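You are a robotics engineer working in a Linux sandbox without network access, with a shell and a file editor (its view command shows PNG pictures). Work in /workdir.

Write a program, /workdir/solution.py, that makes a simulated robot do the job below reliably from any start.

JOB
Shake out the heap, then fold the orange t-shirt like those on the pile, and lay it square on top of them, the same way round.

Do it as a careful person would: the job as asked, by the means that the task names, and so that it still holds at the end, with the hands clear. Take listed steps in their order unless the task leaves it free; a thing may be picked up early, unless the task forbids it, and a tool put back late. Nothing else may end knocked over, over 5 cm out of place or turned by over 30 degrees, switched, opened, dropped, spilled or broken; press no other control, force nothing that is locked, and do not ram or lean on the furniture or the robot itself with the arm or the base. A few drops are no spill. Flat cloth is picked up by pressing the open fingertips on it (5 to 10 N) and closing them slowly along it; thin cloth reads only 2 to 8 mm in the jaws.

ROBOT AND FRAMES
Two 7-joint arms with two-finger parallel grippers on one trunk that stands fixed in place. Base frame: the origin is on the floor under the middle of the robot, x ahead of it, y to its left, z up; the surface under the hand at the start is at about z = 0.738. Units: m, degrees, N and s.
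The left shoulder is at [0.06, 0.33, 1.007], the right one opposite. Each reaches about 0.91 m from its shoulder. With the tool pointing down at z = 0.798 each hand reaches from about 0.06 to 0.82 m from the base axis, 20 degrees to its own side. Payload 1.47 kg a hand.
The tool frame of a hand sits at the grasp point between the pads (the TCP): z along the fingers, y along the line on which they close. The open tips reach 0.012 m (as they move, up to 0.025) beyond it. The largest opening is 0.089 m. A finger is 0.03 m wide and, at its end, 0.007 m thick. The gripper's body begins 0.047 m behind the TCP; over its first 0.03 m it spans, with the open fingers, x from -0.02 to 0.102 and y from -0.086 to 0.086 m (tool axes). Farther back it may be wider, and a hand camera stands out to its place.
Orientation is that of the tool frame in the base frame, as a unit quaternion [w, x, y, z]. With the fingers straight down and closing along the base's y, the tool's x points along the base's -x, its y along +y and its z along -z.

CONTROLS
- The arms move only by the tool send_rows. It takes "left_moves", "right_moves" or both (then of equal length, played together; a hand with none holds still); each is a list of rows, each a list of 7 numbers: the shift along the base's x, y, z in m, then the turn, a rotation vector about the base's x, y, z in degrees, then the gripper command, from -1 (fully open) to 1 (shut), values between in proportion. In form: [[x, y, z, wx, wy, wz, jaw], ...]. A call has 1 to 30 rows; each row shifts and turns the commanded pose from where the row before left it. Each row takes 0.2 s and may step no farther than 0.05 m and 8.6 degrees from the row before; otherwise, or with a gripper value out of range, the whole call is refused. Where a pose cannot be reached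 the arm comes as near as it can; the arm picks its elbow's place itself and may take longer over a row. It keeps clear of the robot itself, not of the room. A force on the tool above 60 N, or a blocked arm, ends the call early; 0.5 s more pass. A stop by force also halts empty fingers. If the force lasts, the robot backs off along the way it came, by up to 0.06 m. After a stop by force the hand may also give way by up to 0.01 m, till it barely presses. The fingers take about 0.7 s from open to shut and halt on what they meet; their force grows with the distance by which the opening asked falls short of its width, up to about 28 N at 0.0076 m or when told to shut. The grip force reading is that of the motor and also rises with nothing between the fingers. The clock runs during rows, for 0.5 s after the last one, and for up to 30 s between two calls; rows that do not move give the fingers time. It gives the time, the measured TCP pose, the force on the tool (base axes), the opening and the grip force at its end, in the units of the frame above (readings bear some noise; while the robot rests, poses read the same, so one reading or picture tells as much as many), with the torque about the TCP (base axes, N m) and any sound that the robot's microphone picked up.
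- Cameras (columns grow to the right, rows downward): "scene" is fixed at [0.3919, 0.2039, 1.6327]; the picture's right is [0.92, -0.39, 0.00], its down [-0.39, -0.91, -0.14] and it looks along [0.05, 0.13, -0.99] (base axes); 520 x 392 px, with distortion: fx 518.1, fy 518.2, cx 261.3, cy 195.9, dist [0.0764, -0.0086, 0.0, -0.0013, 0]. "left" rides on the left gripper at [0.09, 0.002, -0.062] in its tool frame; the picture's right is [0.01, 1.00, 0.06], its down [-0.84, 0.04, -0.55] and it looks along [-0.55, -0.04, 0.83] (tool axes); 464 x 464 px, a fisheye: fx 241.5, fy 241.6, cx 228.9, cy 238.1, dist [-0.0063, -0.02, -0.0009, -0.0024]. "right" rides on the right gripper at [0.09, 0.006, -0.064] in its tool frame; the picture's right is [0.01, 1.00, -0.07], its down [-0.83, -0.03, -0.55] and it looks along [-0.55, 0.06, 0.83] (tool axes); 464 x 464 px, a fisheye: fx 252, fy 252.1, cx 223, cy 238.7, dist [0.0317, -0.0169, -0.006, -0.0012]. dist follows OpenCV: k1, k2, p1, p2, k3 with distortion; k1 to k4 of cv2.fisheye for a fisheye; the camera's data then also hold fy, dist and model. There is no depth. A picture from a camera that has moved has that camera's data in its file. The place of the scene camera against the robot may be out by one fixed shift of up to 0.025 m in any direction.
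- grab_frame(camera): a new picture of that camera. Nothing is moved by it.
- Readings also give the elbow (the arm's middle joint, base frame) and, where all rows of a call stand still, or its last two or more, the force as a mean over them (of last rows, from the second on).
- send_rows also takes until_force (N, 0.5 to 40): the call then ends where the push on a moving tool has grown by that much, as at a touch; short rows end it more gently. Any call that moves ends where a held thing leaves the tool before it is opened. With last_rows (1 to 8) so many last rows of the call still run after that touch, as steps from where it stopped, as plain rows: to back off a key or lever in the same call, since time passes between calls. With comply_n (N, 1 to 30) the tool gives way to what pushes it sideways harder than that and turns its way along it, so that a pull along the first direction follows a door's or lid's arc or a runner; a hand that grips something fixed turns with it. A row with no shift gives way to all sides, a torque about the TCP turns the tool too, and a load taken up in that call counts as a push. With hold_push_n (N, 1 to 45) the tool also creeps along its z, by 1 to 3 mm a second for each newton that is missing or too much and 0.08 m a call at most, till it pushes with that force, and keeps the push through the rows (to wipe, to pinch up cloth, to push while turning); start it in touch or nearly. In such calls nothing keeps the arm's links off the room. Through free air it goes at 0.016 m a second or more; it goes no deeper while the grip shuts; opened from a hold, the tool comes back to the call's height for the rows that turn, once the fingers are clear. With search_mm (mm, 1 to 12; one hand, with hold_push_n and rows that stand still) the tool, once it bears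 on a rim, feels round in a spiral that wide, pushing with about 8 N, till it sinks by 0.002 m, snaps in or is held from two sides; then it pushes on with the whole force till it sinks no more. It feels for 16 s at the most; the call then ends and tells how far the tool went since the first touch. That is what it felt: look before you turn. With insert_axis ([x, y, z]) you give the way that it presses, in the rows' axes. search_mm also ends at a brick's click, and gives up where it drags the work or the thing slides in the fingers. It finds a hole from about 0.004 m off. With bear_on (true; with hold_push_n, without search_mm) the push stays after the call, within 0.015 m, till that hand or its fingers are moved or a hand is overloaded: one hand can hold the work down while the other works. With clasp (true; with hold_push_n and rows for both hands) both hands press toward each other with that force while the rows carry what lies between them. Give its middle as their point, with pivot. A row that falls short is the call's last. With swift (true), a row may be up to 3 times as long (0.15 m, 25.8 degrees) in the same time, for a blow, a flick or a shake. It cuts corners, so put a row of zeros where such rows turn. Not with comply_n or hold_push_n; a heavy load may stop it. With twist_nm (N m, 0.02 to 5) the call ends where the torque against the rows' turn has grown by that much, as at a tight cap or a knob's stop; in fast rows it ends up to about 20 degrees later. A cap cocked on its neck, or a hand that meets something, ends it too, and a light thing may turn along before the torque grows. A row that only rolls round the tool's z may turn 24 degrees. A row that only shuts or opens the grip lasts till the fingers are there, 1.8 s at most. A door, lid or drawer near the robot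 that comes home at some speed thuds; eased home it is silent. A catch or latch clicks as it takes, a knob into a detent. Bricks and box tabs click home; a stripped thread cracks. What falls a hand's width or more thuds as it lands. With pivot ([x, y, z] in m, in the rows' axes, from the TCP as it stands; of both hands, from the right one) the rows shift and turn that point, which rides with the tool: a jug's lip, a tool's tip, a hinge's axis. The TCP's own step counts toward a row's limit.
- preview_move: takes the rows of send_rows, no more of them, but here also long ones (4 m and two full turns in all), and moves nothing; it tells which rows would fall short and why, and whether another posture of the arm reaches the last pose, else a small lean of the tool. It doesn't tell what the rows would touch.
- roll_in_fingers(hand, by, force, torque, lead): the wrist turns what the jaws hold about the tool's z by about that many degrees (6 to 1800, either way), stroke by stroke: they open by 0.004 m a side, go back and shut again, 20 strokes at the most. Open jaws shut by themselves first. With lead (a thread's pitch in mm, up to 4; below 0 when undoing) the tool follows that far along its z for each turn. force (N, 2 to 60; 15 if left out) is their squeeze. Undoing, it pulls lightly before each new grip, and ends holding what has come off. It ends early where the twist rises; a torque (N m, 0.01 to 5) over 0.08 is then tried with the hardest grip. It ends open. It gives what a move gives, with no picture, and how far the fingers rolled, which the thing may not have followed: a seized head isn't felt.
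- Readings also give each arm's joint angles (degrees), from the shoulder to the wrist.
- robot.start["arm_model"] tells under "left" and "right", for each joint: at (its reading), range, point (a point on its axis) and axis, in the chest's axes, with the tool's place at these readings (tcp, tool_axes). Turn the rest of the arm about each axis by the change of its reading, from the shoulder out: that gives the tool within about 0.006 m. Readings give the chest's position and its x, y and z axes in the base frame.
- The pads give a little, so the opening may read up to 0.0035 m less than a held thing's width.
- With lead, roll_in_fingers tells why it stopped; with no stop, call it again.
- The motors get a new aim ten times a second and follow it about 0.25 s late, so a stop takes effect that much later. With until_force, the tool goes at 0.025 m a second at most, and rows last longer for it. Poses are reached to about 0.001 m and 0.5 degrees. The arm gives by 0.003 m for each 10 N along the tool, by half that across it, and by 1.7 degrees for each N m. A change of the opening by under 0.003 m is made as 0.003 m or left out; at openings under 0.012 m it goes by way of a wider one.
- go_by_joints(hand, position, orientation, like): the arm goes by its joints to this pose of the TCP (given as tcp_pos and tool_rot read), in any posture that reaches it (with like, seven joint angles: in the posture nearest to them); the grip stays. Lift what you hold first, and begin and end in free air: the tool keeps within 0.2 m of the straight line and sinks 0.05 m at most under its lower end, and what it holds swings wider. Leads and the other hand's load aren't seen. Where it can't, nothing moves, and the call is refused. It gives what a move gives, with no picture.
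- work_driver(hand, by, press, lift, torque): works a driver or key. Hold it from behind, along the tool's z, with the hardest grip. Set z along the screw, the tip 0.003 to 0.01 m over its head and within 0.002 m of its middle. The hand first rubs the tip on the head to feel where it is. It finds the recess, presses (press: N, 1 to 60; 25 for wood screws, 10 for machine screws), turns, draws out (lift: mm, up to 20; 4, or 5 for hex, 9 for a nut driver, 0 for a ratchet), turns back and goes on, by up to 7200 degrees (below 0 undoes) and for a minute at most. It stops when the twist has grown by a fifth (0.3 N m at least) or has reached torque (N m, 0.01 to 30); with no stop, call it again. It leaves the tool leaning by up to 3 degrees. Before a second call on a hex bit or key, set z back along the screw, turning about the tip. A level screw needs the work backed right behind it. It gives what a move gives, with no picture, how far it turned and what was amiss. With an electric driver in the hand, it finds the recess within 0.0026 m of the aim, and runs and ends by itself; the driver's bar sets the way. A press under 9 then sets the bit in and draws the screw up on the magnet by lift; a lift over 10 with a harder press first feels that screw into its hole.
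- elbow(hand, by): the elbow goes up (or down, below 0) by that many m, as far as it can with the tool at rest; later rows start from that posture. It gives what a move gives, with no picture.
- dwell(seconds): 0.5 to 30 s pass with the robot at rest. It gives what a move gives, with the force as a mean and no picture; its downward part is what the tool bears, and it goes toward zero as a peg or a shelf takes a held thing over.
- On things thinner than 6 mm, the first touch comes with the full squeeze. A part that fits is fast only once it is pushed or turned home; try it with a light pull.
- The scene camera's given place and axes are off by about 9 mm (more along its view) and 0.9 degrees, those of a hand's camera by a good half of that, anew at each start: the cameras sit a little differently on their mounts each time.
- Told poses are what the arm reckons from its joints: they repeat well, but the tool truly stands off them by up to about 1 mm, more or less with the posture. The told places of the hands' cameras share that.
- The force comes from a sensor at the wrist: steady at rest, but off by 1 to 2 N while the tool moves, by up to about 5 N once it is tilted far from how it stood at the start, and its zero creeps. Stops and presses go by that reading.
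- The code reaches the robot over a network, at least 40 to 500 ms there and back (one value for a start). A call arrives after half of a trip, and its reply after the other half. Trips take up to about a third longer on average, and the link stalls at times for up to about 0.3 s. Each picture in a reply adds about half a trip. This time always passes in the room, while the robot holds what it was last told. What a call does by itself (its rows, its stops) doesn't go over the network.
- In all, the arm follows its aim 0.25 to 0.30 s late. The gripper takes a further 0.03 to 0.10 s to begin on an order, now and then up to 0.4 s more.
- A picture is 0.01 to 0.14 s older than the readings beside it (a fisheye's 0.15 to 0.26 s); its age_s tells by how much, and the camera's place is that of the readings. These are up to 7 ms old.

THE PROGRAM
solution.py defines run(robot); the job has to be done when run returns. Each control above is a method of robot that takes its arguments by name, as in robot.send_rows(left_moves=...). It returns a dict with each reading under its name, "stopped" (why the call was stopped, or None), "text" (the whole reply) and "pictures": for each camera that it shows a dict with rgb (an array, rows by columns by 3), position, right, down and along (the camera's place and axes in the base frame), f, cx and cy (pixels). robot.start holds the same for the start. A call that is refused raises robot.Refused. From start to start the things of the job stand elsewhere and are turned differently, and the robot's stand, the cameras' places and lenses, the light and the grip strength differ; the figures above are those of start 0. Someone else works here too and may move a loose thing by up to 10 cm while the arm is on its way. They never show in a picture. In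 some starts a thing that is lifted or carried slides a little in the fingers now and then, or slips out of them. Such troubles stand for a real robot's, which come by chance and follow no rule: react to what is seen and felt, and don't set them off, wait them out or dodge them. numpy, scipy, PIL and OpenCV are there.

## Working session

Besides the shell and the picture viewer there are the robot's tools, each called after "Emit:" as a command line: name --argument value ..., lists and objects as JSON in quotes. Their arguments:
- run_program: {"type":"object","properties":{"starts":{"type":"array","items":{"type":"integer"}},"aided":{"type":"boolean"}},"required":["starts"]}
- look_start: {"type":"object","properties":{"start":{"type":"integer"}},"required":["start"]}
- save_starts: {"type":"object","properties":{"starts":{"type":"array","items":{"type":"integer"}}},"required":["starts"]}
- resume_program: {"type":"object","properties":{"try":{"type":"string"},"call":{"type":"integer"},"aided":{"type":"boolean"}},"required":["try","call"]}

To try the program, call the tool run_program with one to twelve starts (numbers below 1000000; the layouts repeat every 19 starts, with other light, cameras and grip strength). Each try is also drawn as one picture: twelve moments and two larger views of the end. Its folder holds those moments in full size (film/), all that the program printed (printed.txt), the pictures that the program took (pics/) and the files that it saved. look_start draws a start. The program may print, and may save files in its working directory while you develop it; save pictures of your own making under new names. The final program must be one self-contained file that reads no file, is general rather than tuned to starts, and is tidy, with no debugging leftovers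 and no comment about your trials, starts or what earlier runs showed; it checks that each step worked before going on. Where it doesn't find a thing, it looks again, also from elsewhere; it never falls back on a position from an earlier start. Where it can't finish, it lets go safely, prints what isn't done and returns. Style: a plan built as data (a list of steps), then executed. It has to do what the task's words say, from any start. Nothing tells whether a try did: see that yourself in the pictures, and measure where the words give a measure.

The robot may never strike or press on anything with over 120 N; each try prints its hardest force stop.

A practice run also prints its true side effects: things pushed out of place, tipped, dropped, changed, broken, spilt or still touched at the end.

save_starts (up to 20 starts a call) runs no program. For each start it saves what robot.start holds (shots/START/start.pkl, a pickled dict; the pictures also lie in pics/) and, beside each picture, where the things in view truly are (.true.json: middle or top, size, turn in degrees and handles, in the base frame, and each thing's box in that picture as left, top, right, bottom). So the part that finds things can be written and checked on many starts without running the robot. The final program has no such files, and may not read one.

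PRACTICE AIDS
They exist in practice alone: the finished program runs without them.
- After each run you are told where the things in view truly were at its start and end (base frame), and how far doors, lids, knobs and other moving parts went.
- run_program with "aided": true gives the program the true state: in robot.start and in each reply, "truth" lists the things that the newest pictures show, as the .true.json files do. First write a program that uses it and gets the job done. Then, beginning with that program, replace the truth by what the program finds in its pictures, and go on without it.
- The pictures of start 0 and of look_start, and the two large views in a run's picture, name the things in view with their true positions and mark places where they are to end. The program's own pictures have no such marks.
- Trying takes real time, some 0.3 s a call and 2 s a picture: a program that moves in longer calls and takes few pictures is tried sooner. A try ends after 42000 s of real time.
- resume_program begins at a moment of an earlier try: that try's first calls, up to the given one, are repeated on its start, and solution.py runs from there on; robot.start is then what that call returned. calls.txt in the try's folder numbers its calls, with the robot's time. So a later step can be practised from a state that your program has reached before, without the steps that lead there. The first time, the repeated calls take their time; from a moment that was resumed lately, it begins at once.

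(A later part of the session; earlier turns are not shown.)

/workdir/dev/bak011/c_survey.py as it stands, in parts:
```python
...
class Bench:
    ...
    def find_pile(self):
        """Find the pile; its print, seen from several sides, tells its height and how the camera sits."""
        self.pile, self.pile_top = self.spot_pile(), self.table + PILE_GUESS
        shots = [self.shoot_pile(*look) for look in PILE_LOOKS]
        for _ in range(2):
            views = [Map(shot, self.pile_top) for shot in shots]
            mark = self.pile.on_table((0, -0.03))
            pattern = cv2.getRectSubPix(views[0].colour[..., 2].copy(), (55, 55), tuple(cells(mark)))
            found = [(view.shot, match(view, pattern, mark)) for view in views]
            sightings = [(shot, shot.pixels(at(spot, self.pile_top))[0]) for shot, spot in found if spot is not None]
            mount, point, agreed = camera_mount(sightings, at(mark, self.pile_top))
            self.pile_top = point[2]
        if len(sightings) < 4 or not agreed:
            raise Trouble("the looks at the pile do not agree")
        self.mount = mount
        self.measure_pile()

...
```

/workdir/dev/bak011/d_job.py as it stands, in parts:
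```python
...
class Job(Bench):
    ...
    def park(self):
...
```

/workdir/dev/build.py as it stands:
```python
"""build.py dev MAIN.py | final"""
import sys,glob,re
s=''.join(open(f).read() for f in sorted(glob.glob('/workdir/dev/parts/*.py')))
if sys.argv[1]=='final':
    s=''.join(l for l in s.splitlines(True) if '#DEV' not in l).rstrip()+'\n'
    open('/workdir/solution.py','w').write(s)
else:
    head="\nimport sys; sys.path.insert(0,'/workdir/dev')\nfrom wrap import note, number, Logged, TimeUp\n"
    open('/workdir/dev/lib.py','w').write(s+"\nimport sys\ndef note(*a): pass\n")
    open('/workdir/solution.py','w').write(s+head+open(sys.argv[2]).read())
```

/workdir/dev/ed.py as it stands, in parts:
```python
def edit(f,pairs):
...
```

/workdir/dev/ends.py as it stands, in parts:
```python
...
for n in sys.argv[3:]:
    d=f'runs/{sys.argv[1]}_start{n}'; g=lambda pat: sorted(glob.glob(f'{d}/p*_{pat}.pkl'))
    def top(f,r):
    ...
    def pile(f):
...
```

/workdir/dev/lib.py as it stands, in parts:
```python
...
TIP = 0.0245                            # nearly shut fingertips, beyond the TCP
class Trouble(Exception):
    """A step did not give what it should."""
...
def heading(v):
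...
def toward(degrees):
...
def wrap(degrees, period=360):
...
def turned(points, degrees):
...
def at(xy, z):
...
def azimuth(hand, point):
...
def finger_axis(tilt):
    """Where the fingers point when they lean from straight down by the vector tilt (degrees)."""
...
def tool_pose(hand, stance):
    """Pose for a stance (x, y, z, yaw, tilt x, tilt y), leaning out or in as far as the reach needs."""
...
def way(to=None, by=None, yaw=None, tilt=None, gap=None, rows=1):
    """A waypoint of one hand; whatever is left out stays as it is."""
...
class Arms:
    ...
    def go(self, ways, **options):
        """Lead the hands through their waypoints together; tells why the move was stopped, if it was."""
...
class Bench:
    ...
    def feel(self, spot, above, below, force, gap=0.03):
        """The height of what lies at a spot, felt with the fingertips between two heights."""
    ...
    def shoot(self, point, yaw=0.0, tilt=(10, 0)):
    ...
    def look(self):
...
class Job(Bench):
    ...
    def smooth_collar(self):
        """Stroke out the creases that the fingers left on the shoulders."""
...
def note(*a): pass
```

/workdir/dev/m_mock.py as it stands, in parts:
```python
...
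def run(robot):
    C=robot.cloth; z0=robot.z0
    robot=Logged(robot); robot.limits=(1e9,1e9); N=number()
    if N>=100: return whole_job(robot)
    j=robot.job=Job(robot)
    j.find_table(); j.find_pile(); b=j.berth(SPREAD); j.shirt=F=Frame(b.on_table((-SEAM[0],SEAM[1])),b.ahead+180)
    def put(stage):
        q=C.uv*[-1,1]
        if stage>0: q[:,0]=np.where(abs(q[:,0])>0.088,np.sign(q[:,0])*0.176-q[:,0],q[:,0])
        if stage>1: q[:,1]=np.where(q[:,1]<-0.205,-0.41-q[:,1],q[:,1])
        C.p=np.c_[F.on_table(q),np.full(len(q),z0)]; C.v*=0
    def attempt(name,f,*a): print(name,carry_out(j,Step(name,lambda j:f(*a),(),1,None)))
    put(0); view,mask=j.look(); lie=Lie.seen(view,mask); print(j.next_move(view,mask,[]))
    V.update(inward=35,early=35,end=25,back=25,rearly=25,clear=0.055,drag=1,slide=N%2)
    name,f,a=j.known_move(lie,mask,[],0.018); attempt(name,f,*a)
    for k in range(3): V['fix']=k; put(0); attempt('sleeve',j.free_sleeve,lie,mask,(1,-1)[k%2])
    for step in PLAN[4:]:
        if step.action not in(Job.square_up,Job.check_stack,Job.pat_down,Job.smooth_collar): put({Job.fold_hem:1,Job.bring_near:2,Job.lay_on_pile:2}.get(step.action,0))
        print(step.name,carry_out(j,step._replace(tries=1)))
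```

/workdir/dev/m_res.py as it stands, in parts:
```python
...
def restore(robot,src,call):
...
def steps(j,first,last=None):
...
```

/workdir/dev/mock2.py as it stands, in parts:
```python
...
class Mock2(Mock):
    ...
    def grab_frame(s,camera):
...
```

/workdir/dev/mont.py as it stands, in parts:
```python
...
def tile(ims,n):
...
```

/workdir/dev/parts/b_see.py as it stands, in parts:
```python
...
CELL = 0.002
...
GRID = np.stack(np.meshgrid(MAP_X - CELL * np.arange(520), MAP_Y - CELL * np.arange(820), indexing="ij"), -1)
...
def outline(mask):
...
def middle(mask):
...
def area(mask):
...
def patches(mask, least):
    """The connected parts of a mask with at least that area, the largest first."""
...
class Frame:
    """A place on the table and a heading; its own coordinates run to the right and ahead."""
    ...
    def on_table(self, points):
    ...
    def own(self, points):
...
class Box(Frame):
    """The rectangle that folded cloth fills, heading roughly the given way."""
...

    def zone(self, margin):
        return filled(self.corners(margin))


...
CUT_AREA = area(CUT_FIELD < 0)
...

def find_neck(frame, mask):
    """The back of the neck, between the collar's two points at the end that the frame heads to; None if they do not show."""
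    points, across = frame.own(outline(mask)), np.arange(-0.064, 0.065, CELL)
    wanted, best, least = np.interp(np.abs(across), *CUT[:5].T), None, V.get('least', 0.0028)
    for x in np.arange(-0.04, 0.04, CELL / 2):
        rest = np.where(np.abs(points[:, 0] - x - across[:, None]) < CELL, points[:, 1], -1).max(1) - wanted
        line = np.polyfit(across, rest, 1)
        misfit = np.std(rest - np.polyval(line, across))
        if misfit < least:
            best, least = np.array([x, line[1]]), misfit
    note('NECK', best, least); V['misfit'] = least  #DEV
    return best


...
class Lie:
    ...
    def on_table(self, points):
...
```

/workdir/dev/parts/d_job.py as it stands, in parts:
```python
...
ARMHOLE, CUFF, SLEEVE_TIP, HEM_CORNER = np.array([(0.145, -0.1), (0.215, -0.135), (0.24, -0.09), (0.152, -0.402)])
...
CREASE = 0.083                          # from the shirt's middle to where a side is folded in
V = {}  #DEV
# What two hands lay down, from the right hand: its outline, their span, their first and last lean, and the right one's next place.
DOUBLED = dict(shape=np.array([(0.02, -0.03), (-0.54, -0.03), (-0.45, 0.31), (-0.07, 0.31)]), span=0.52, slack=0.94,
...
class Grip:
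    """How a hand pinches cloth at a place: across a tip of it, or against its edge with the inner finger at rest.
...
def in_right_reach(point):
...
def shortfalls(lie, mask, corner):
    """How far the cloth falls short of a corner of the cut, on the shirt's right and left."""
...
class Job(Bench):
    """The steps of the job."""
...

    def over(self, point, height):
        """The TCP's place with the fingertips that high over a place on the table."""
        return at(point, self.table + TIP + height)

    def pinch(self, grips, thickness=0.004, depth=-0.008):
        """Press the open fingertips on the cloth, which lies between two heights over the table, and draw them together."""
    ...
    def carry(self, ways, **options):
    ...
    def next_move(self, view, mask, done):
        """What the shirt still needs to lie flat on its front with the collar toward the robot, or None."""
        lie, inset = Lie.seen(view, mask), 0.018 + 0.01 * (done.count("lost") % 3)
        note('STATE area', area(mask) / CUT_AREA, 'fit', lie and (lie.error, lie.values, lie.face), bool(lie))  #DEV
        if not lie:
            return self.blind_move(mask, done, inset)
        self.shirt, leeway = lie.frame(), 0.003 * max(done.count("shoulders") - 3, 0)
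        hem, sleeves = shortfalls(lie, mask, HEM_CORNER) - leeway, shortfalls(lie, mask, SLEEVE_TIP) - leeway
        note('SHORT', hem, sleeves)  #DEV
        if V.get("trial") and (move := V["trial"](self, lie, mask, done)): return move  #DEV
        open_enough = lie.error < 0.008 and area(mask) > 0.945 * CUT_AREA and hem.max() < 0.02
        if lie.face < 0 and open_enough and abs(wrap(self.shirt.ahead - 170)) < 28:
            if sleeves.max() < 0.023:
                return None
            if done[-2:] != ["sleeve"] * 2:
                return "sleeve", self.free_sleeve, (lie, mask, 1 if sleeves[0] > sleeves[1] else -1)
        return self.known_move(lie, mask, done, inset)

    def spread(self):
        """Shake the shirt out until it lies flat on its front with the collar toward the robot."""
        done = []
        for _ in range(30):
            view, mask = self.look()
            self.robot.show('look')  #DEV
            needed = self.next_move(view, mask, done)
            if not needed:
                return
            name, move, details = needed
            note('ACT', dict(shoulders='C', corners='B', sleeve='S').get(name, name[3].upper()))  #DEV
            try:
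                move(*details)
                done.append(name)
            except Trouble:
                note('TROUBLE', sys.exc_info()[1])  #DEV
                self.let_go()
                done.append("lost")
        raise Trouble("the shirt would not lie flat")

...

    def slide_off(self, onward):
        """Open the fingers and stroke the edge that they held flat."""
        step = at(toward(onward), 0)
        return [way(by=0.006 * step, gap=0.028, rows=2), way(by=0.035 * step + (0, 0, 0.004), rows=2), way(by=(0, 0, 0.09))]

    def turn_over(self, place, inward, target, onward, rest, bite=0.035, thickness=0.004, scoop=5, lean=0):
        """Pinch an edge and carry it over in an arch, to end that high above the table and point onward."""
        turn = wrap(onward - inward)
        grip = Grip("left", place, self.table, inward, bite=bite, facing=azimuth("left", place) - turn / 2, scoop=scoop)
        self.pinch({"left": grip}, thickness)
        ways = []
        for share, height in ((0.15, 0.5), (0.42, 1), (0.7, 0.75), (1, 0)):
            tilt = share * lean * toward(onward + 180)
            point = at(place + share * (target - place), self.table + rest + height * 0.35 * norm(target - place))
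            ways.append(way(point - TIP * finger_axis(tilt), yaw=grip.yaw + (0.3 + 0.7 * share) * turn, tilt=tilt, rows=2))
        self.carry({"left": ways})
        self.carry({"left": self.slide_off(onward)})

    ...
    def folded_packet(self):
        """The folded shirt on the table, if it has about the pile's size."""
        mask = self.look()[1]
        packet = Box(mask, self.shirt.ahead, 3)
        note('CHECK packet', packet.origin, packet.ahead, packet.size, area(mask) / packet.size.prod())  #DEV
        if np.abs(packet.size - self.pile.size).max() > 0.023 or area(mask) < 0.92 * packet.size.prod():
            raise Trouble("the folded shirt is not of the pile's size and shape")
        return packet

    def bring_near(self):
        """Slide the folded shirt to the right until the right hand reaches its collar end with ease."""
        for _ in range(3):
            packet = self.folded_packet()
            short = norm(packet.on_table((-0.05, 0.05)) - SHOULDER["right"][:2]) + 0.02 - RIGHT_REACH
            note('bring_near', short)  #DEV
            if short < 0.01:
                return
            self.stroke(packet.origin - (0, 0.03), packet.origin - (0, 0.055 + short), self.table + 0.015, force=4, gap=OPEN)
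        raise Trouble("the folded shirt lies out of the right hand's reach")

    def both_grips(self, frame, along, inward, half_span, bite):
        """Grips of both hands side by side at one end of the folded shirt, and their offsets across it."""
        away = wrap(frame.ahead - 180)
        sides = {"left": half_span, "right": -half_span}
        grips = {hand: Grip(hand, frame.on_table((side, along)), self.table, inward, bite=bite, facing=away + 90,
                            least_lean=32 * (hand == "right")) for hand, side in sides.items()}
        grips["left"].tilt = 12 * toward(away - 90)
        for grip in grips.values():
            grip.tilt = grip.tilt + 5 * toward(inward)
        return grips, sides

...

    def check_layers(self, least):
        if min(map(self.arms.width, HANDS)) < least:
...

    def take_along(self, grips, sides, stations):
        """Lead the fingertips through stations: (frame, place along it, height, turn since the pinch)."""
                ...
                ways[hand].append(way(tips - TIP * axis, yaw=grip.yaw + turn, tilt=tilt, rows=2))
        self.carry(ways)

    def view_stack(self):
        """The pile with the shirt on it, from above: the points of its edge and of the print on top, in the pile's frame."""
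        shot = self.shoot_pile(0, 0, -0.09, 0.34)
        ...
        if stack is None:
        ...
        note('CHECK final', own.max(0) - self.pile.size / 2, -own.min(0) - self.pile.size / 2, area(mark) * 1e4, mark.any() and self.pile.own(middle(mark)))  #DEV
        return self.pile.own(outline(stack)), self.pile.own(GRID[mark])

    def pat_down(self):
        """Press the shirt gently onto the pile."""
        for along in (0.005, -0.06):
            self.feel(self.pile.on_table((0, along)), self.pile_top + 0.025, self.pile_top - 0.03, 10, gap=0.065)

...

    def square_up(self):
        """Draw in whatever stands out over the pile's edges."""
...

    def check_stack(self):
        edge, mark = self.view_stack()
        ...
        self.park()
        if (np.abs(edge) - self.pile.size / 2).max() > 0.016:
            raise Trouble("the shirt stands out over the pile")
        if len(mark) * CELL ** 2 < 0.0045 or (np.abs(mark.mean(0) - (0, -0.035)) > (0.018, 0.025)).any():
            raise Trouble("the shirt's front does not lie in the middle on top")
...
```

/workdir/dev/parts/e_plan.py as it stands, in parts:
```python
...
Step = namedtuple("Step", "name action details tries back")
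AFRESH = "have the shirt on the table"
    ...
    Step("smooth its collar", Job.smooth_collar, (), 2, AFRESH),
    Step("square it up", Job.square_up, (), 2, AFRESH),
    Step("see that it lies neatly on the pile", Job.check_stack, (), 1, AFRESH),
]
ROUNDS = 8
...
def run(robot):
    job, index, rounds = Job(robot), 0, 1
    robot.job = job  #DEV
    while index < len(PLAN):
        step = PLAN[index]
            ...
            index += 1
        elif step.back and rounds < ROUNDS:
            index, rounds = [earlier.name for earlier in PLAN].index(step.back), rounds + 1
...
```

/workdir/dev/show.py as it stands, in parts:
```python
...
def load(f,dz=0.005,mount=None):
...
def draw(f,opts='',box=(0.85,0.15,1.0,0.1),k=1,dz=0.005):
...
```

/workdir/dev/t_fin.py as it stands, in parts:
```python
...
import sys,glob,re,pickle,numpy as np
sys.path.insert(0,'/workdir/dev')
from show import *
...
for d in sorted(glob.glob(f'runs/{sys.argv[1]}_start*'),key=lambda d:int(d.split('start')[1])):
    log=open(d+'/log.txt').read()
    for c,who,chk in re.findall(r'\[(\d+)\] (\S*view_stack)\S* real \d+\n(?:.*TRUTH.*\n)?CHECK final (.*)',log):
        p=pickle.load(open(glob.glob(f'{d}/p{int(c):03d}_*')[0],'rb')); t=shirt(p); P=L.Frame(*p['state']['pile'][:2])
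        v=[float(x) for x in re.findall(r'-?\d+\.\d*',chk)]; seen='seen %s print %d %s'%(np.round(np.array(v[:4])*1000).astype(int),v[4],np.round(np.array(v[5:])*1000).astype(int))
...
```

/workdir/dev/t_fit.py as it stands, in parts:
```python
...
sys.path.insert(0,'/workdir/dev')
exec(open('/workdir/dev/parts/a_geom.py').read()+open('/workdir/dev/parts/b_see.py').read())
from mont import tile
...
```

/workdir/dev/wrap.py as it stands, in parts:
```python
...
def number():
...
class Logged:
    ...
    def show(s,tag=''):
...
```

View /tmp/m.png

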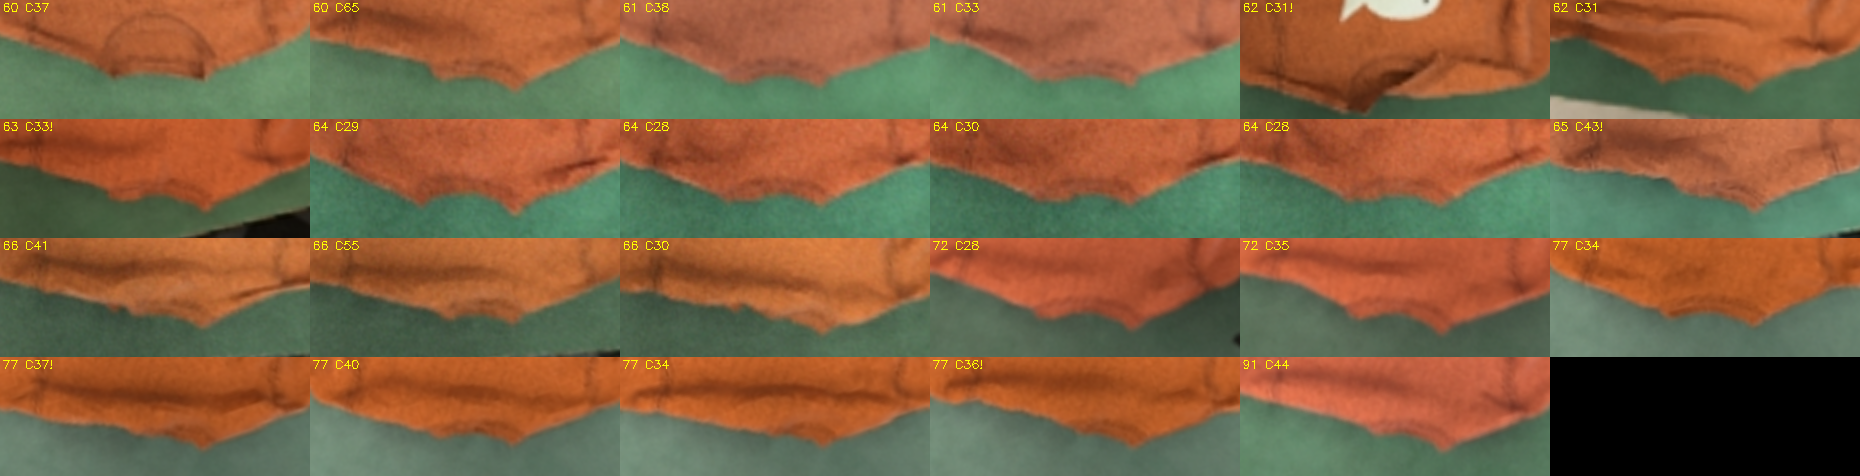

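```bash
cd /workdir && python3 - <<'E'
import sys; sys.path.insert(0,'dev'); from ed import edit
edit('b_see.py',[("def find_neck(frame, mask):","def find_neck(frame, mask, tolerance):"),("None, V.get('least', 0.0028)","None, tolerance"),("; V['misfit'] = least","")])
edit('d_job.py',[
(("        self.shirt, leeway = lie.frame()","            if sleeves.max() < 0.023"),'''        frame, leeway = lie.frame(), 0.003 * max(done.count("shoulders") - 4, 0)
        hem, sleeves = shortfalls(lie, mask, HEM_CORNER) - leeway, shortfalls(lie, mask, SLEEVE_TIP) - leeway
        note('SHORT', hem, sleeves)  #DEV
        neck = find_neck(frame, mask, 0.0027 + leeway / 10)
        open_enough = lie.error < 0.008 and area(mask) > 0.945 * CUT_AREA and hem.max() < 0.02 and neck is not None and neck[1] > -0.035
        if lie.face < 0 and open_enough and abs(wrap(frame.ahead - 170)) < 28:
            waist = middle(mask & (frame.own(GRID)[..., 1] < -0.28))
            self.shirt = Frame(frame.on_table((neck[0], 0)), heading(frame.on_table(neck) - waist))
'''),
('''    def slide_off(self, onward):
        """Open the fingers and stroke the edge that they held flat."""
        step = at(toward(onward), 0)
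        return [way(by=0.006 * step, gap=0.028, rows=2), way(by=0.035 * step''','''    def slide_off(self, onward, length=0.035):
        """Open the fingers and stroke the edge that they held flat."""
        step = at(toward(onward), 0)
        return [way(by=0.006 * step, gap=0.028, rows=2), way(by=length * step'''),
(("    def both_grips(","    def check_layers"),'''    def shoulder_grips(self, packet, centre, bite):
        """Grips of both hands at the collar end of the folded shirt, leaning apart, with the fingertips beside the neck."""
        away = wrap(packet.ahead - 180)
        grips = {hand: Grip(hand, packet.on_table(centre + (side, 0)), self.table, away, bite=bite, facing=away + 90,
                            least_lean=32 * (hand == "right"), scoop=V.get('ps', 6)) for hand, side in BESIDE_NECK.items()}
        grips["left"].tilt += 12 * toward(away - 90)
        for grip in grips.values():
            grip.start, grip.place = np.array([grip.start, grip.place]) - TIP * finger_axis(grip.tilt)[:2]
        return grips

    def lay_on_pile(self):
        """Take the folded shirt by its collar end with both hands and turn it over onto the pile."""
        packet, neck = self.folded_packet()
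        self.robot.show('packet')  #DEV
        held = neck - (0, V.get('inset', 0.05))
        hang, turn = held[1] + packet.size[1] / 2, wrap(self.pile.ahead - packet.ahead - 180)
        grips = self.shoulder_grips(packet, held, V.get('inset', 0.05) + 0.025)
        if not in_right_reach(grips["right"].place):
            raise Trouble("the folded shirt lies out of reach")
        self.pinch(grips, 0.02)
        self.robot.grab_frame(camera="left")  #DEV
        self.check_layers(0.0044)
        lift = [(packet, held - (0, back * hang), self.table + up * hang, 0) for back, up in ((0.15, 0.5), (0.55, 0.95), (0.9, 1.4))]
        lay = [(self.pile, held * (-1, 1) - (0, 0.013 + back * hang), self.pile_top + up * hang, turn)
               for back, up in ((1.05, 1.2), (1.05, 1.2), (1.0, 1.0), (0.6, 0.8), (0.2, 0.35), (-0.03, 0.11))]
        self.take_along(grips, lift)
        self.check_layers(0.0036)
        self.brought_over = True
        self.take_along(grips, lay[:2])
        self.robot.grab_frame(camera="right"); self.robot.show('carried')  #DEV
        self.take_along(grips, lay[2:])
        self.robot.grab_frame(camera="right"); self.robot.show('laid')  #DEV
        self.carry({hand: self.slide_off(self.pile.ahead, V.get('off', 0.07)) for hand in grips})
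        self.park()
        self.view_stack()  #DEV

'''),
(("    def take_along(","        self.carry(ways)\n"),'''    def take_along(self, grips, stations):
        """Lead the fingertips, a little apart, through stations: (frame, place in it, height, turn since the pinch)."""
        ways = {hand: [] for hand in grips}
        for frame, place, z, turn in stations:
            for hand, grip in grips.items():
                side = V.get('stretch', 1.13) * BESIDE_NECK[hand] * (-1 if frame is self.pile else 1)
                tips = at(frame.on_table(place + (side, 0)), z)
                tilt = turned(grip.tilt, turn) * (0.5 if frame is self.pile and hand == "right" else 1)
                axis = tool_pose(hand, np.r_[tips + (0, 0, TIP), grip.yaw + turn, tilt])[1].apply([0, 0, 1])
                ways[hand].append(way(tips - TIP * axis, yaw=grip.yaw + turn, tilt=tilt, rows=2))
'''),
("V = {}  #DEV\n",'BESIDE_NECK = {"left": 0.055, "right": -0.055}   # where the folded shirt is held\nV = {}  #DEV\n'),
('"""The folded shirt on the table, if it has about the pile\'s size."""','"""The folded shirt on the table and its neck, if it is folded like those on the pile."""'),
('''        return packet

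''','''        neck = find_neck(packet, mask, 0.004)
        if neck is None or abs(neck[0]) > 0.016:
            raise Trouble("the collar does not lie open in the middle")
        return packet, neck

'''),
("            packet = self.folded_packet()\n","            packet = self.folded_packet()[0]\n"),
])
E
cat > dev/exp.py <<'E'
def experiment(robot):
    j=restore(robot,'013_start62',347)
    steps(j,'fold_hem')
E
python3 dev/build.py dev dev/m_res.py
```

```text
(no output)
```

Emit:
resume_program --try "013_start62" --call 347 --aided true

```text
start 62: the program ran to its end; ended at 746 s after 58 calls; force stops 0; side effects: none; picture: runs/016_start62/film.png
truly, at the start (base frame, m): orange t-shirt middle [0.474, 0.322, 0.775], its own corners (two of the hem, then the upper outer ends) [[0.482, 0.288, 0.741], [0.505, 0.311, 0.741], [0.534, 0.381, 0.74], [0.551, 0.248, 0.744]], the middle of its top edge [0.456, 0.385, 0.745], 17% lying open; folded orange t-shirt middle [0.401, -0.004, 0.769]; folded orange t-shirt middle [0.406, 0.003, 0.749]
truly, at the end (base frame, m): orange t-shirt middle [0.388, -0.002, 0.781], its own corners (two of the hem, then the upper outer ends) [[0.486, -0.005, 0.782], [0.479, -0.005, 0.785], [0.392, 0.042, 0.784], [0.38, -0.018, 0.782]], the middle of its top edge [0.494, 0.006, 0.786], 25% lying open
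```

```bash
cd /workdir; cat > dev/lay1.py <<'E'
"""lay1.py RUNS: one row for each resumed lay"""
import sys,glob,re,numpy as np,cv2
sys.path.insert(0,'/workdir/dev')
from show import *
rows=[]; S=270
for n in sys.argv[1:]:
    d=glob.glob('runs/'+n.replace('/','_start')+('' if '/' in n else '_*'))[0]; g=lambda pat: sorted(glob.glob(f'{d}/p*_{pat}.pkl')); log=open(d+'/log.txt').read()
    F=lambda who,c='l':[f for k in re.findall(r'\[(\d+)\] \S*'+who+r' real \d+\n',log) for f in glob.glob(f'{d}/p{int(k):03d}_*_{c}.pkl')]
    def top(f,r):
        p,v=load(f); B=L.Box.__new__(L.Box); B.origin,B.ahead,B.size=p['state']['pile']; c=L.middle(L.patches(v.cloth&~B.zone(0.03),0.012)[0]); return draw(f,'t',(c[0]+r,c[0]-r,c[1]+r,c[1]-r),S*0.001/r)
    def raw(f,c=(232,150),r=110): return pickle.load(open(f,'rb'))['rgb'][c[1]-r:c[1]+r,c[0]-r:c[0]+r,::-1]
    def pile(f):
        o=pickle.load(open(f,'rb'))['state']['pile'][0]; return draw(f,'tp',(o[0]+0.14,o[0]-0.14,o[1]+0.14,o[1]-0.14),S*0.001/0.14,0.056)
    for fn in (lambda:top(F(r'lay_on_pile/folded\S*')[-1],0.14),lambda:raw(F('lay_on_pile')[-1],(232,260),180),lambda:raw(F('lay_on_pile','r')[-2],(232,232),200),lambda:raw(F('lay_on_pile','r')[-1],(232,232),230),lambda:pile(F(r'lay_on_pile/view_stack\S*')[-1]),lambda:pile(F(r'check_stack/view_stack\S*')[-1]),lambda:raw(F('check_stack/shoot')[-1])):
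        try: rows.append(cv2.resize(fn(),(S,S),interpolation=cv2.INTER_CUBIC))
        except Exception as e: rows.append(np.zeros((S,S,3),np.uint8))
cv2.imwrite('/tmp/m.png',tile(rows,7))
E
python3 dev/lay1.py 016; grep "lay_on_pile/[pt]\|CHECK\|TROU\|NECK" runs/016_start62/log.txt | grep -v "real [0-9]*$" | sed 's/stopped.*the c//; s/ q\[[^]]*\]//g' | cut -c1-190; python3 dev/t_fin.py 016
```

```text
CHECK packet [0.3681 0.395 ] -179.6492 [0.1758 0.2105] 0.9925
NECK [-0.004   0.1011] 0.0016
CHECK packet [0.3688 0.395 ] -178.6492 [0.1763 0.211 ] 0.9893
NECK [-0.002   0.1016] 0.0016
CHECK packet [0.3683 0.3951] -179.6492 [0.1756 0.2104] 0.9913
NECK [-0.004   0.1011] 0.0018
[19] steps/lay_on_pile/pinch real 1 t=688.0  l:[0.2767, 0.4503, 0.9142] F[-0.6, -0.5, -0.7] w0.0751
[20] steps/lay_on_pile/pinch real 1 t=689.7  r:[0.2786, 0.2718, 0.9148] F[1.0, 0.1, 0.7] w0.0747
[21] steps/lay_on_pile/pinch real 2 t=690.9  l:[0.2775, 0.4506, 0.7919] F[-0.8, -0.1, -0.7] w0.0751 r:[0.2783, 0.323, 0.7929] F[0.0, -0.1, 0.5] w0.0747
[22] steps/lay_on_pile/pinch real 13 t=693.0  l:[0.2766, 0.45, 0.7633] F[-1.0, -0.5, 1.2] w0.0751
[23] steps/lay_on_pile/pinch real 18 t=695.0 stopped in row 4 (right hand): the force on the tool changed by as much as was asked; the  r:[0.2769, 0.3232, 0.766] F[-0.1, -0.2, 1.4] w0.0747
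[24] steps/lay_on_pile/pinch real 20 t=696.9  l:[0.3137, 0.4519, 0.7702] F[-2.1, -0.3, 4.3] w0.0063 r:[0.3135, 0.324, 0.7723] F[-2.4, 0.5, 7.6] w0.0078
[25] steps/lay_on_pile/pinch real 13 t=697.7  l:[0.3137, 0.452, 0.7702] F[-1.8, -0.3, 4.1] w0.0063 r:[0.3137, 0.3242, 0.7724] F[-2.1, -0.3, 7.2] w0.0078
[27] steps/lay_on_pile/take_along/carry real 24 t=699.6  l:[0.4541, 0.4562, 0.9801] F[-0.4, -3.3, -1.6] w0.0059 r:[0.4557, 0.3151, 0.974] F[-0.3, 2.6, 0.1] w0.007
[28] steps/lay_on_pile/take_along/carry real 34 t=702.6  l:[0.2649, 0.0541, 0.9802] F[-0.2, -3.6, -1.2] w0.0059 r:[0.2764, -0.0837, 0.9772] F[-0.5, 3.1, 0.7] w0.007
[30] steps/lay_on_pile/take_along/carry real 34 t=704.9  l:[0.4331, 0.0638, 0.8093] F[-0.9, -2.6, 0.1] w0.0059 r:[0.4429, -0.0715, 0.8107] F[-0.6, 2.0, 2.5] w0.007
[33] steps/lay_on_pile/park real 3 t=709.6  l:[0.4201, 0.5494, 1.2799] F[-0.3, -0.1, 0.0] w0.0281 r:[0.3601, -0.3999, 1.0502] F[0.3, -0.2, 0.2] w0.0281
CHECK final [0.0021 0.0019] [ 0.011  -0.0002] 74.44 [-0.002  -0.0522]
CHECK final [-0.0012  0.0022] [ 0.0043 -0.0037] 63.6 [ 0.0006 -0.044 ]
CHECK final [-0.0012  0.0022] [ 0.0039 -0.0037] 64.16 [ 0.0007 -0.0435]
62 35 steps       off [-7  4] 0.7 size [173 187] h 85 neck [-2 98] | pile [ 4 -8] 1.3 [186 203] 39 | seen [ 2  2 11  0] print 74 [ -2 -52]
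62 53 steps       off [-7  5] -2.0 size [171 194] h 66 neck [ -5 104] | pile [ 4 -7] 2.1 [187 204] 37 | seen [-1  2  4 -4] print 63 [  1 -44]
62 55 steps       off [-7  5] -2.0 size [171 194] h 66 neck [ -5 104] | pile [ 4 -7] 2.1 [187 204] 37 | seen [-1  2  4 -4] print 64 [  1 -44]
```

View /tmp/m.png

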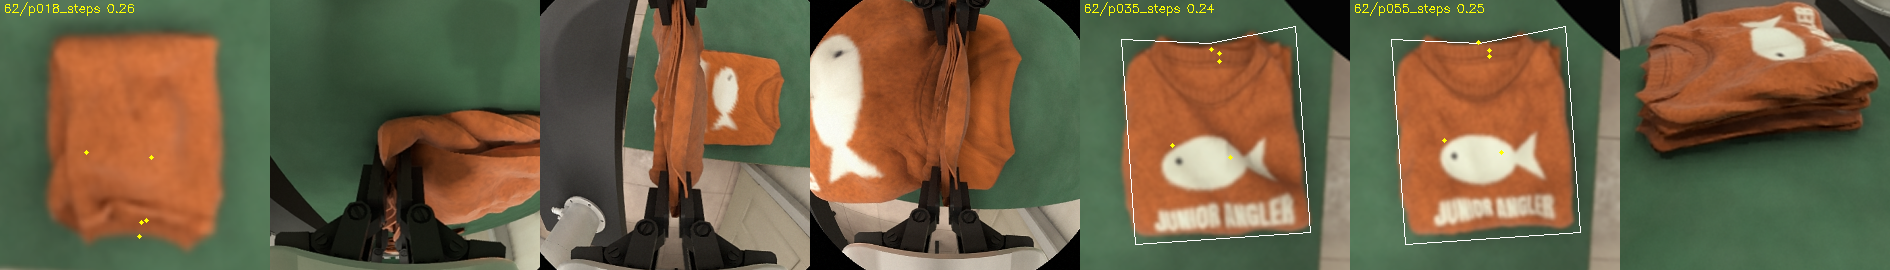

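View /workdir/runs/016_start62/film.png

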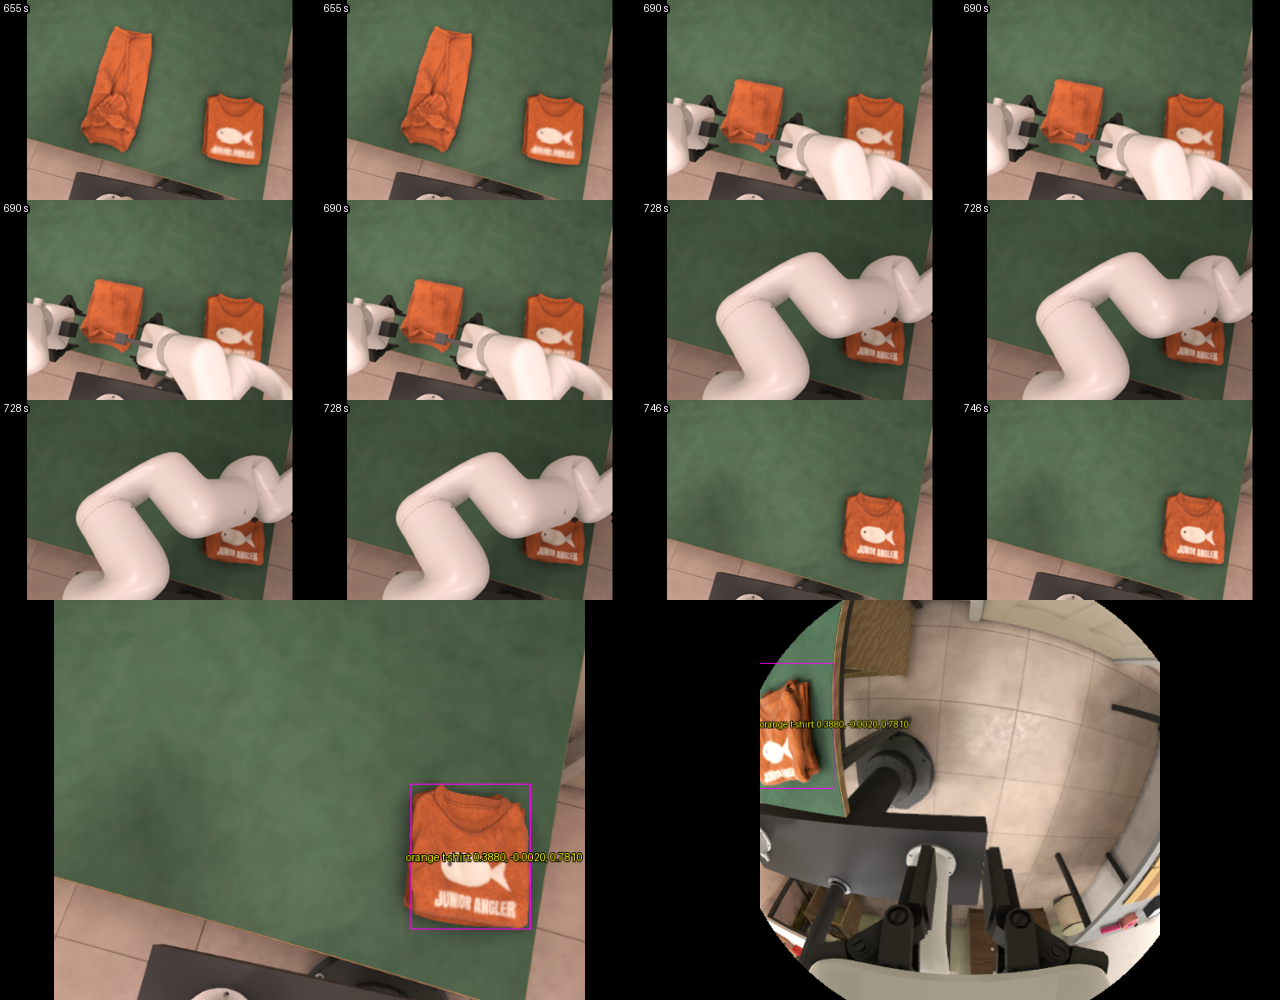

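```bash
cd /workdir && cat > dev/exp.py <<'E'
def experiment(robot):
    j=restore(robot,'013_start62',347)
    steps(j,'fold_hem','lay_on_pile')
    def side():
        j.view_stack(); j.shoot(at(j.pile.on_table((-0.2,0)), j.pile_top + 0.012), j.pile.ahead-90, 75 * toward(j.pile.ahead-90)); j.arms.go({'left':[way(by=(0,0,0.2))]})
    side()
    for spot,gap in (((0,-0.07),0.085),((0,-0.07),0.02),((0,-0.015),0.085),((0,0.035),0.085)):
        j.feel(j.pile.on_table(spot), j.pile_top + 0.025, j.pile_top - 0.03, 10, gap=gap); side()
    j.smooth_collar(); side()
E
python3 dev/build.py dev dev/m_res.py
```

```text
(no output)
```

Emit:
resume_program --try "013_start62" --call 347 --aided true

```text
start 62: the program ran to its end; ended at 796 s after 86 calls; force stops 0; side effects: none; picture: runs/017_start62/film.png
truly, at the start (base frame, m): orange t-shirt middle [0.474, 0.322, 0.775], its own corners (two of the hem, then the upper outer ends) [[0.482, 0.288, 0.741], [0.505, 0.311, 0.741], [0.534, 0.381, 0.74], [0.551, 0.248, 0.744]], the middle of its top edge [0.456, 0.385, 0.745], 17% lying open; folded orange t-shirt middle [0.401, -0.004, 0.769]; folded orange t-shirt middle [0.406, 0.003, 0.749]
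truly, at the end (base frame, m): orange t-shirt middle [0.389, -0.003, 0.779], its own corners (two of the hem, then the upper outer ends) [[0.492, -0.002, 0.783], [0.479, -0.003, 0.784], [0.384, 0.043, 0.783], [0.392, -0.025, 0.783]], the middle of its top edge [0.497, 0.002, 0.786], 25% lying open; folded orange t-shirt middle [0.402, -0.005, 0.761]; folded orange t-shirt middle [0.406, 0.003, 0.746]
```

```bash
cd /workdir; python3 dev/t_fin.py 017; python3 - <<'E'
import sys,glob,re,numpy as np,cv2
sys.path.insert(0,'/workdir/dev')
from show import *
fs=sorted(glob.glob('runs/017_start62/p*_l.pkl'))[-12:]; a=[];b=[]
for f,g in zip(fs[::2],fs[1::2]):
    o=pickle.load(open(f,'rb'))['state']['pile'][0]; a.append(cv2.resize(draw(f,'tp',(o[0]+0.14,o[0]-0.14,o[1]+0.14,o[1]-0.14),2.3,0.056),(320,320)))
    b.append(cv2.resize(pickle.load(open(g,'rb'))['rgb'][0:240,112:352,::-1],(320,320),interpolation=cv2.INTER_CUBIC))
cv2.imwrite('/tmp/m.png',tile(a+b,6))
E
```

```text
62 34 steps       off [-6  8] -3.4 size [174 191] h 76 neck [  5 103] | pile [ 4 -7] 2.0 [185 202] 39 | seen [ 0 10 12 -4] print 76 [  0 -44]
62 36 view_stack  off [-6  8] -3.4 size [174 191] h 76 neck [  5 103] | pile [ 4 -7] 2.0 [185 202] 39 | seen [ 1 10 12 -4] print 77 [  0 -45]
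62 44 view_stack  off [-10   1] -4.7 size [171 199] h 68 neck [-4 92] | pile [11 -2] 3.3 [169 227] 39 | seen [ 2  0  4 -1] print 64 [  6 -52]
62 52 view_stack  off [-13  -2] -4.7 size [174 200] h 66 neck [-5 92] | pile [11 -2] 3.4 [169 227] 39 | seen [ 0  0  3 -2] print 61 [  5 -50]
62 60 view_stack  off [-4  7] -4.3 size [170 199] h 65 neck [ 2 99] | pile [ 5 -9] 3.3 [186 202] 39 | seen [ 0  0  3 -1] print 63 [  5 -51]
62 68 view_stack  off [-5  5] -4.7 size [174 199] h 65 neck [  1 100] | pile [ 5 -9] 3.7 [186 202] 39 | seen [ 1  0  3 -2] print 63 [  5 -49]
62 83 view_stack  off [-6  6] -4.7 size [179 198] h 66 neck [ -1 108] | pile [ 5 -8] 3.3 [187 203] 36 | seen [ 0  4  4 -5] print 66 [  4 -42]
```

View /tmp/m.png

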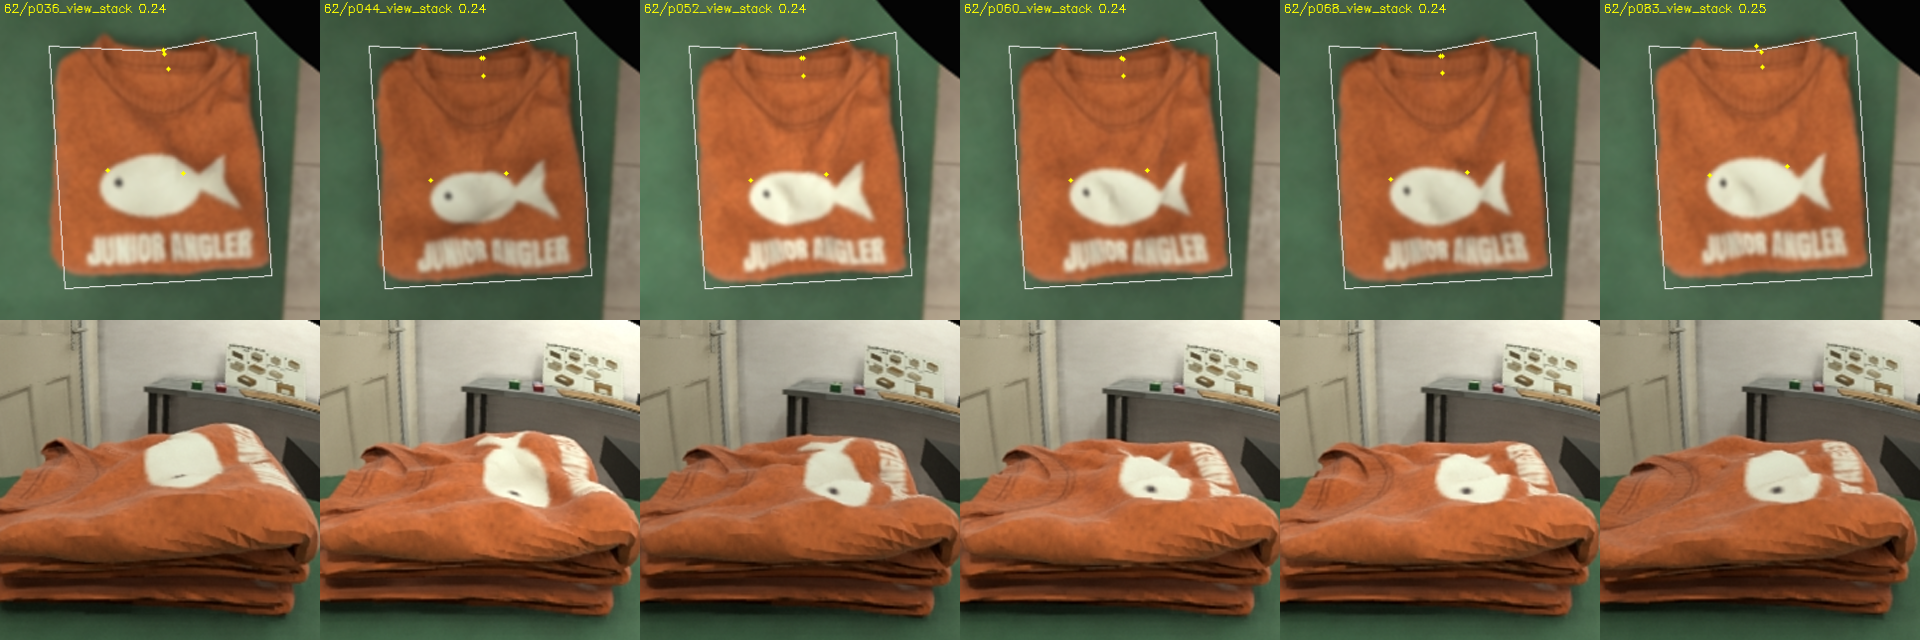

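```bash
cd /workdir && python3 - <<'E'
import sys; sys.path.insert(0,'dev'); from ed import edit
edit('d_job.py',[
(("    def square_up(","    def check_stack"),''),
("for along in (0.005, -0.06):","for along in (0, -0.065):"),
("if (np.abs(edge) - self.pile.size / 2).max() > 0.016:","if self.pile.overhang(edge) > 0.015:"),
("(np.abs(mark.mean(0) - (0, -0.035)) > (0.018, 0.025)).any()","(np.abs(self.pile.own(middle(mark)) - (0, -0.04)) > (0.014, 0.022)).any()"),
("if len(mark) * CELL ** 2 < 0.0045 or","if area(mark) < 0.005 or"),
("return self.pile.own(outline(stack)), self.pile.own(GRID[mark])","return outline(stack), mark"),
("from above: the points of its edge and of the print on top, in the pile's frame.","from above: its edge and the print on top."),
("area(mask) / packet.size.prod())  #DEV","area(mask) / packet.size.prod(), packet.overhang(outline(mask)))  #DEV"),
("        if np.abs(packet.size - self.pile.size).max() > 0.023 or area(mask) < 0.92 * packet.size.prod():",
 "        square = area(mask) > 0.92 * packet.size.prod() and packet.overhang(outline(mask)) < 0.015\n        if not square or np.abs(packet.size - self.pile.size).max() > 0.021:"),
("facing=azimuth(\"left\", place) - turn / 2, scoop=scoop)","facing=azimuth(\"left\", place) - turn / 2, scoop=V.get('fs', 5) if scoop == 5 else scoop)"),
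('''        for _ in range(30):
            view, mask = self.look()''','''        while self.has_time() and len(done) < 40:
            view, mask = self.look()'''),
('''    def over(self, point, height):''','''    def has_time(self):
        return self.arms.reading["time_s"] < PATIENCE

    def over(self, point, height):'''),
("V = {}  #DEV\n","PATIENCE = 3000                         # seconds after which the shirt is not shaken out again\nV = {}  #DEV\n"),
])
edit('b_see.py',[('''    def zone(self, margin):''','''    def overhang(self, points):
        return (np.abs(self.own(points)) - self.size / 2).max()

    def zone(self, margin):''')])
edit('e_plan.py',[('    Step("square it up", Job.square_up, (), 2, AFRESH),\n',''),
("elif step.back and rounds < ROUNDS:","elif step.back and rounds < ROUNDS and job.has_time():"),
("    robot.job = job  #DEV\n","    job, index = (robot.job, 2) if robot.job else (job, 0); robot.job = job  #DEV\n")])
E
cat > dev/m_full.py <<'E'
import traceback,time
whole_job=run
def run(robot):
    robot=Logged(robot); robot.limits=(8400,10200); N=number()
    V.update(fs=(5,5,0)[N%3])
    try:
        whole_job(robot)
        while time.time()-robot.t0<6600: note('AGAIN'); whole_job(robot)
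    except (Exception,TimeUp) as e:
        note(traceback.format_exc()); print('EXC',repr(e)[:100])
E
python3 - <<'E'
s=open('/workdir/dev/m_mock.py').read()
s=s.replace("    V.update(inward=35,early=35,end=25,back=25,rearly=25,clear=0.055,drag=1,slide=N%2)\n","").replace("range(3): V['fix']=k; ","range(2): ").replace("Job.square_up,","")
open('/workdir/dev/m_mock.py','w').write(s)
E
python3 dev/build.py dev dev/m_mock.py; (timeout 500 python3 dev/mock2.py 15 2>&1 | tail -22 | cut -c1-200) ; tail -5 dev/mock2.py
```

```text
       [ 0.012,  0.101],
       [ 0.056,  0.114],
       [ 0.105,  0.04 ],
       [-0.002, -0.026],
       [-0.072, -0.062],
       [-0.084, -0.074],
       [-0.11 , -0.063]]), 'span': 0.28, 'slack': 0.975, 'lean': {'left': [(35, 0), (0, 25)], 'right': [(0, 0), (-10, 15)]}, 'next': (0, 0.01)}))
shoulders None
sleeve None
sleeve None
fold in one corner of the hem the hem's corner did not stay folded in
fold in one side and its sleeve the side did not stay folded in
fold in the other corner of the hem the hem's corner did not stay folded in
fold in the other side and its sleeve the side did not stay folded in
fold the hem up to the shoulders the folded shirt is not of the pile's size and shape
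bring it within reach of both hands the folded shirt lies out of the right hand's reach
look at the pile again None
lay the shirt on the pile the folded shirt lies out of reach
pat it down None
smooth its collar None
see that it lies neatly on the pile None
15 ok 257 mount [ 0.0054  0.0005 -0.0068  0.0027 -0.0028  0.0053] pile [0.417 0.167] -14.6 0.75
    for n in sys.argv[1:]:
        d=f'/tmp/runs/x_start{n}'; os.chdir('/tmp'); shutil.rmtree(d,ignore_errors=True); os.makedirs(d); os.chdir(d)
        spec=importlib.util.spec_from_file_location('sol','/workdir/solution.py'); m=importlib.util.module_from_spec(spec); spec.loader.exec_module(m)
        r=Mock2(int(n)); m.run(r); print(n,'ok',round(r.t),'mount',r.mount.round(4),'pile',r.pile.origin,round(r.pile.ahead,1),r.z0)
        cv2.imwrite('/tmp/m.png',tile(r.film[9:] or r.film,8))
```

```bash
cd /workdir && python3 dev/build.py dev dev/m_full.py; python3 -m pyflakes solution.py 2>&1 | head
```

```text
python3.13: No module named pyflakes
```

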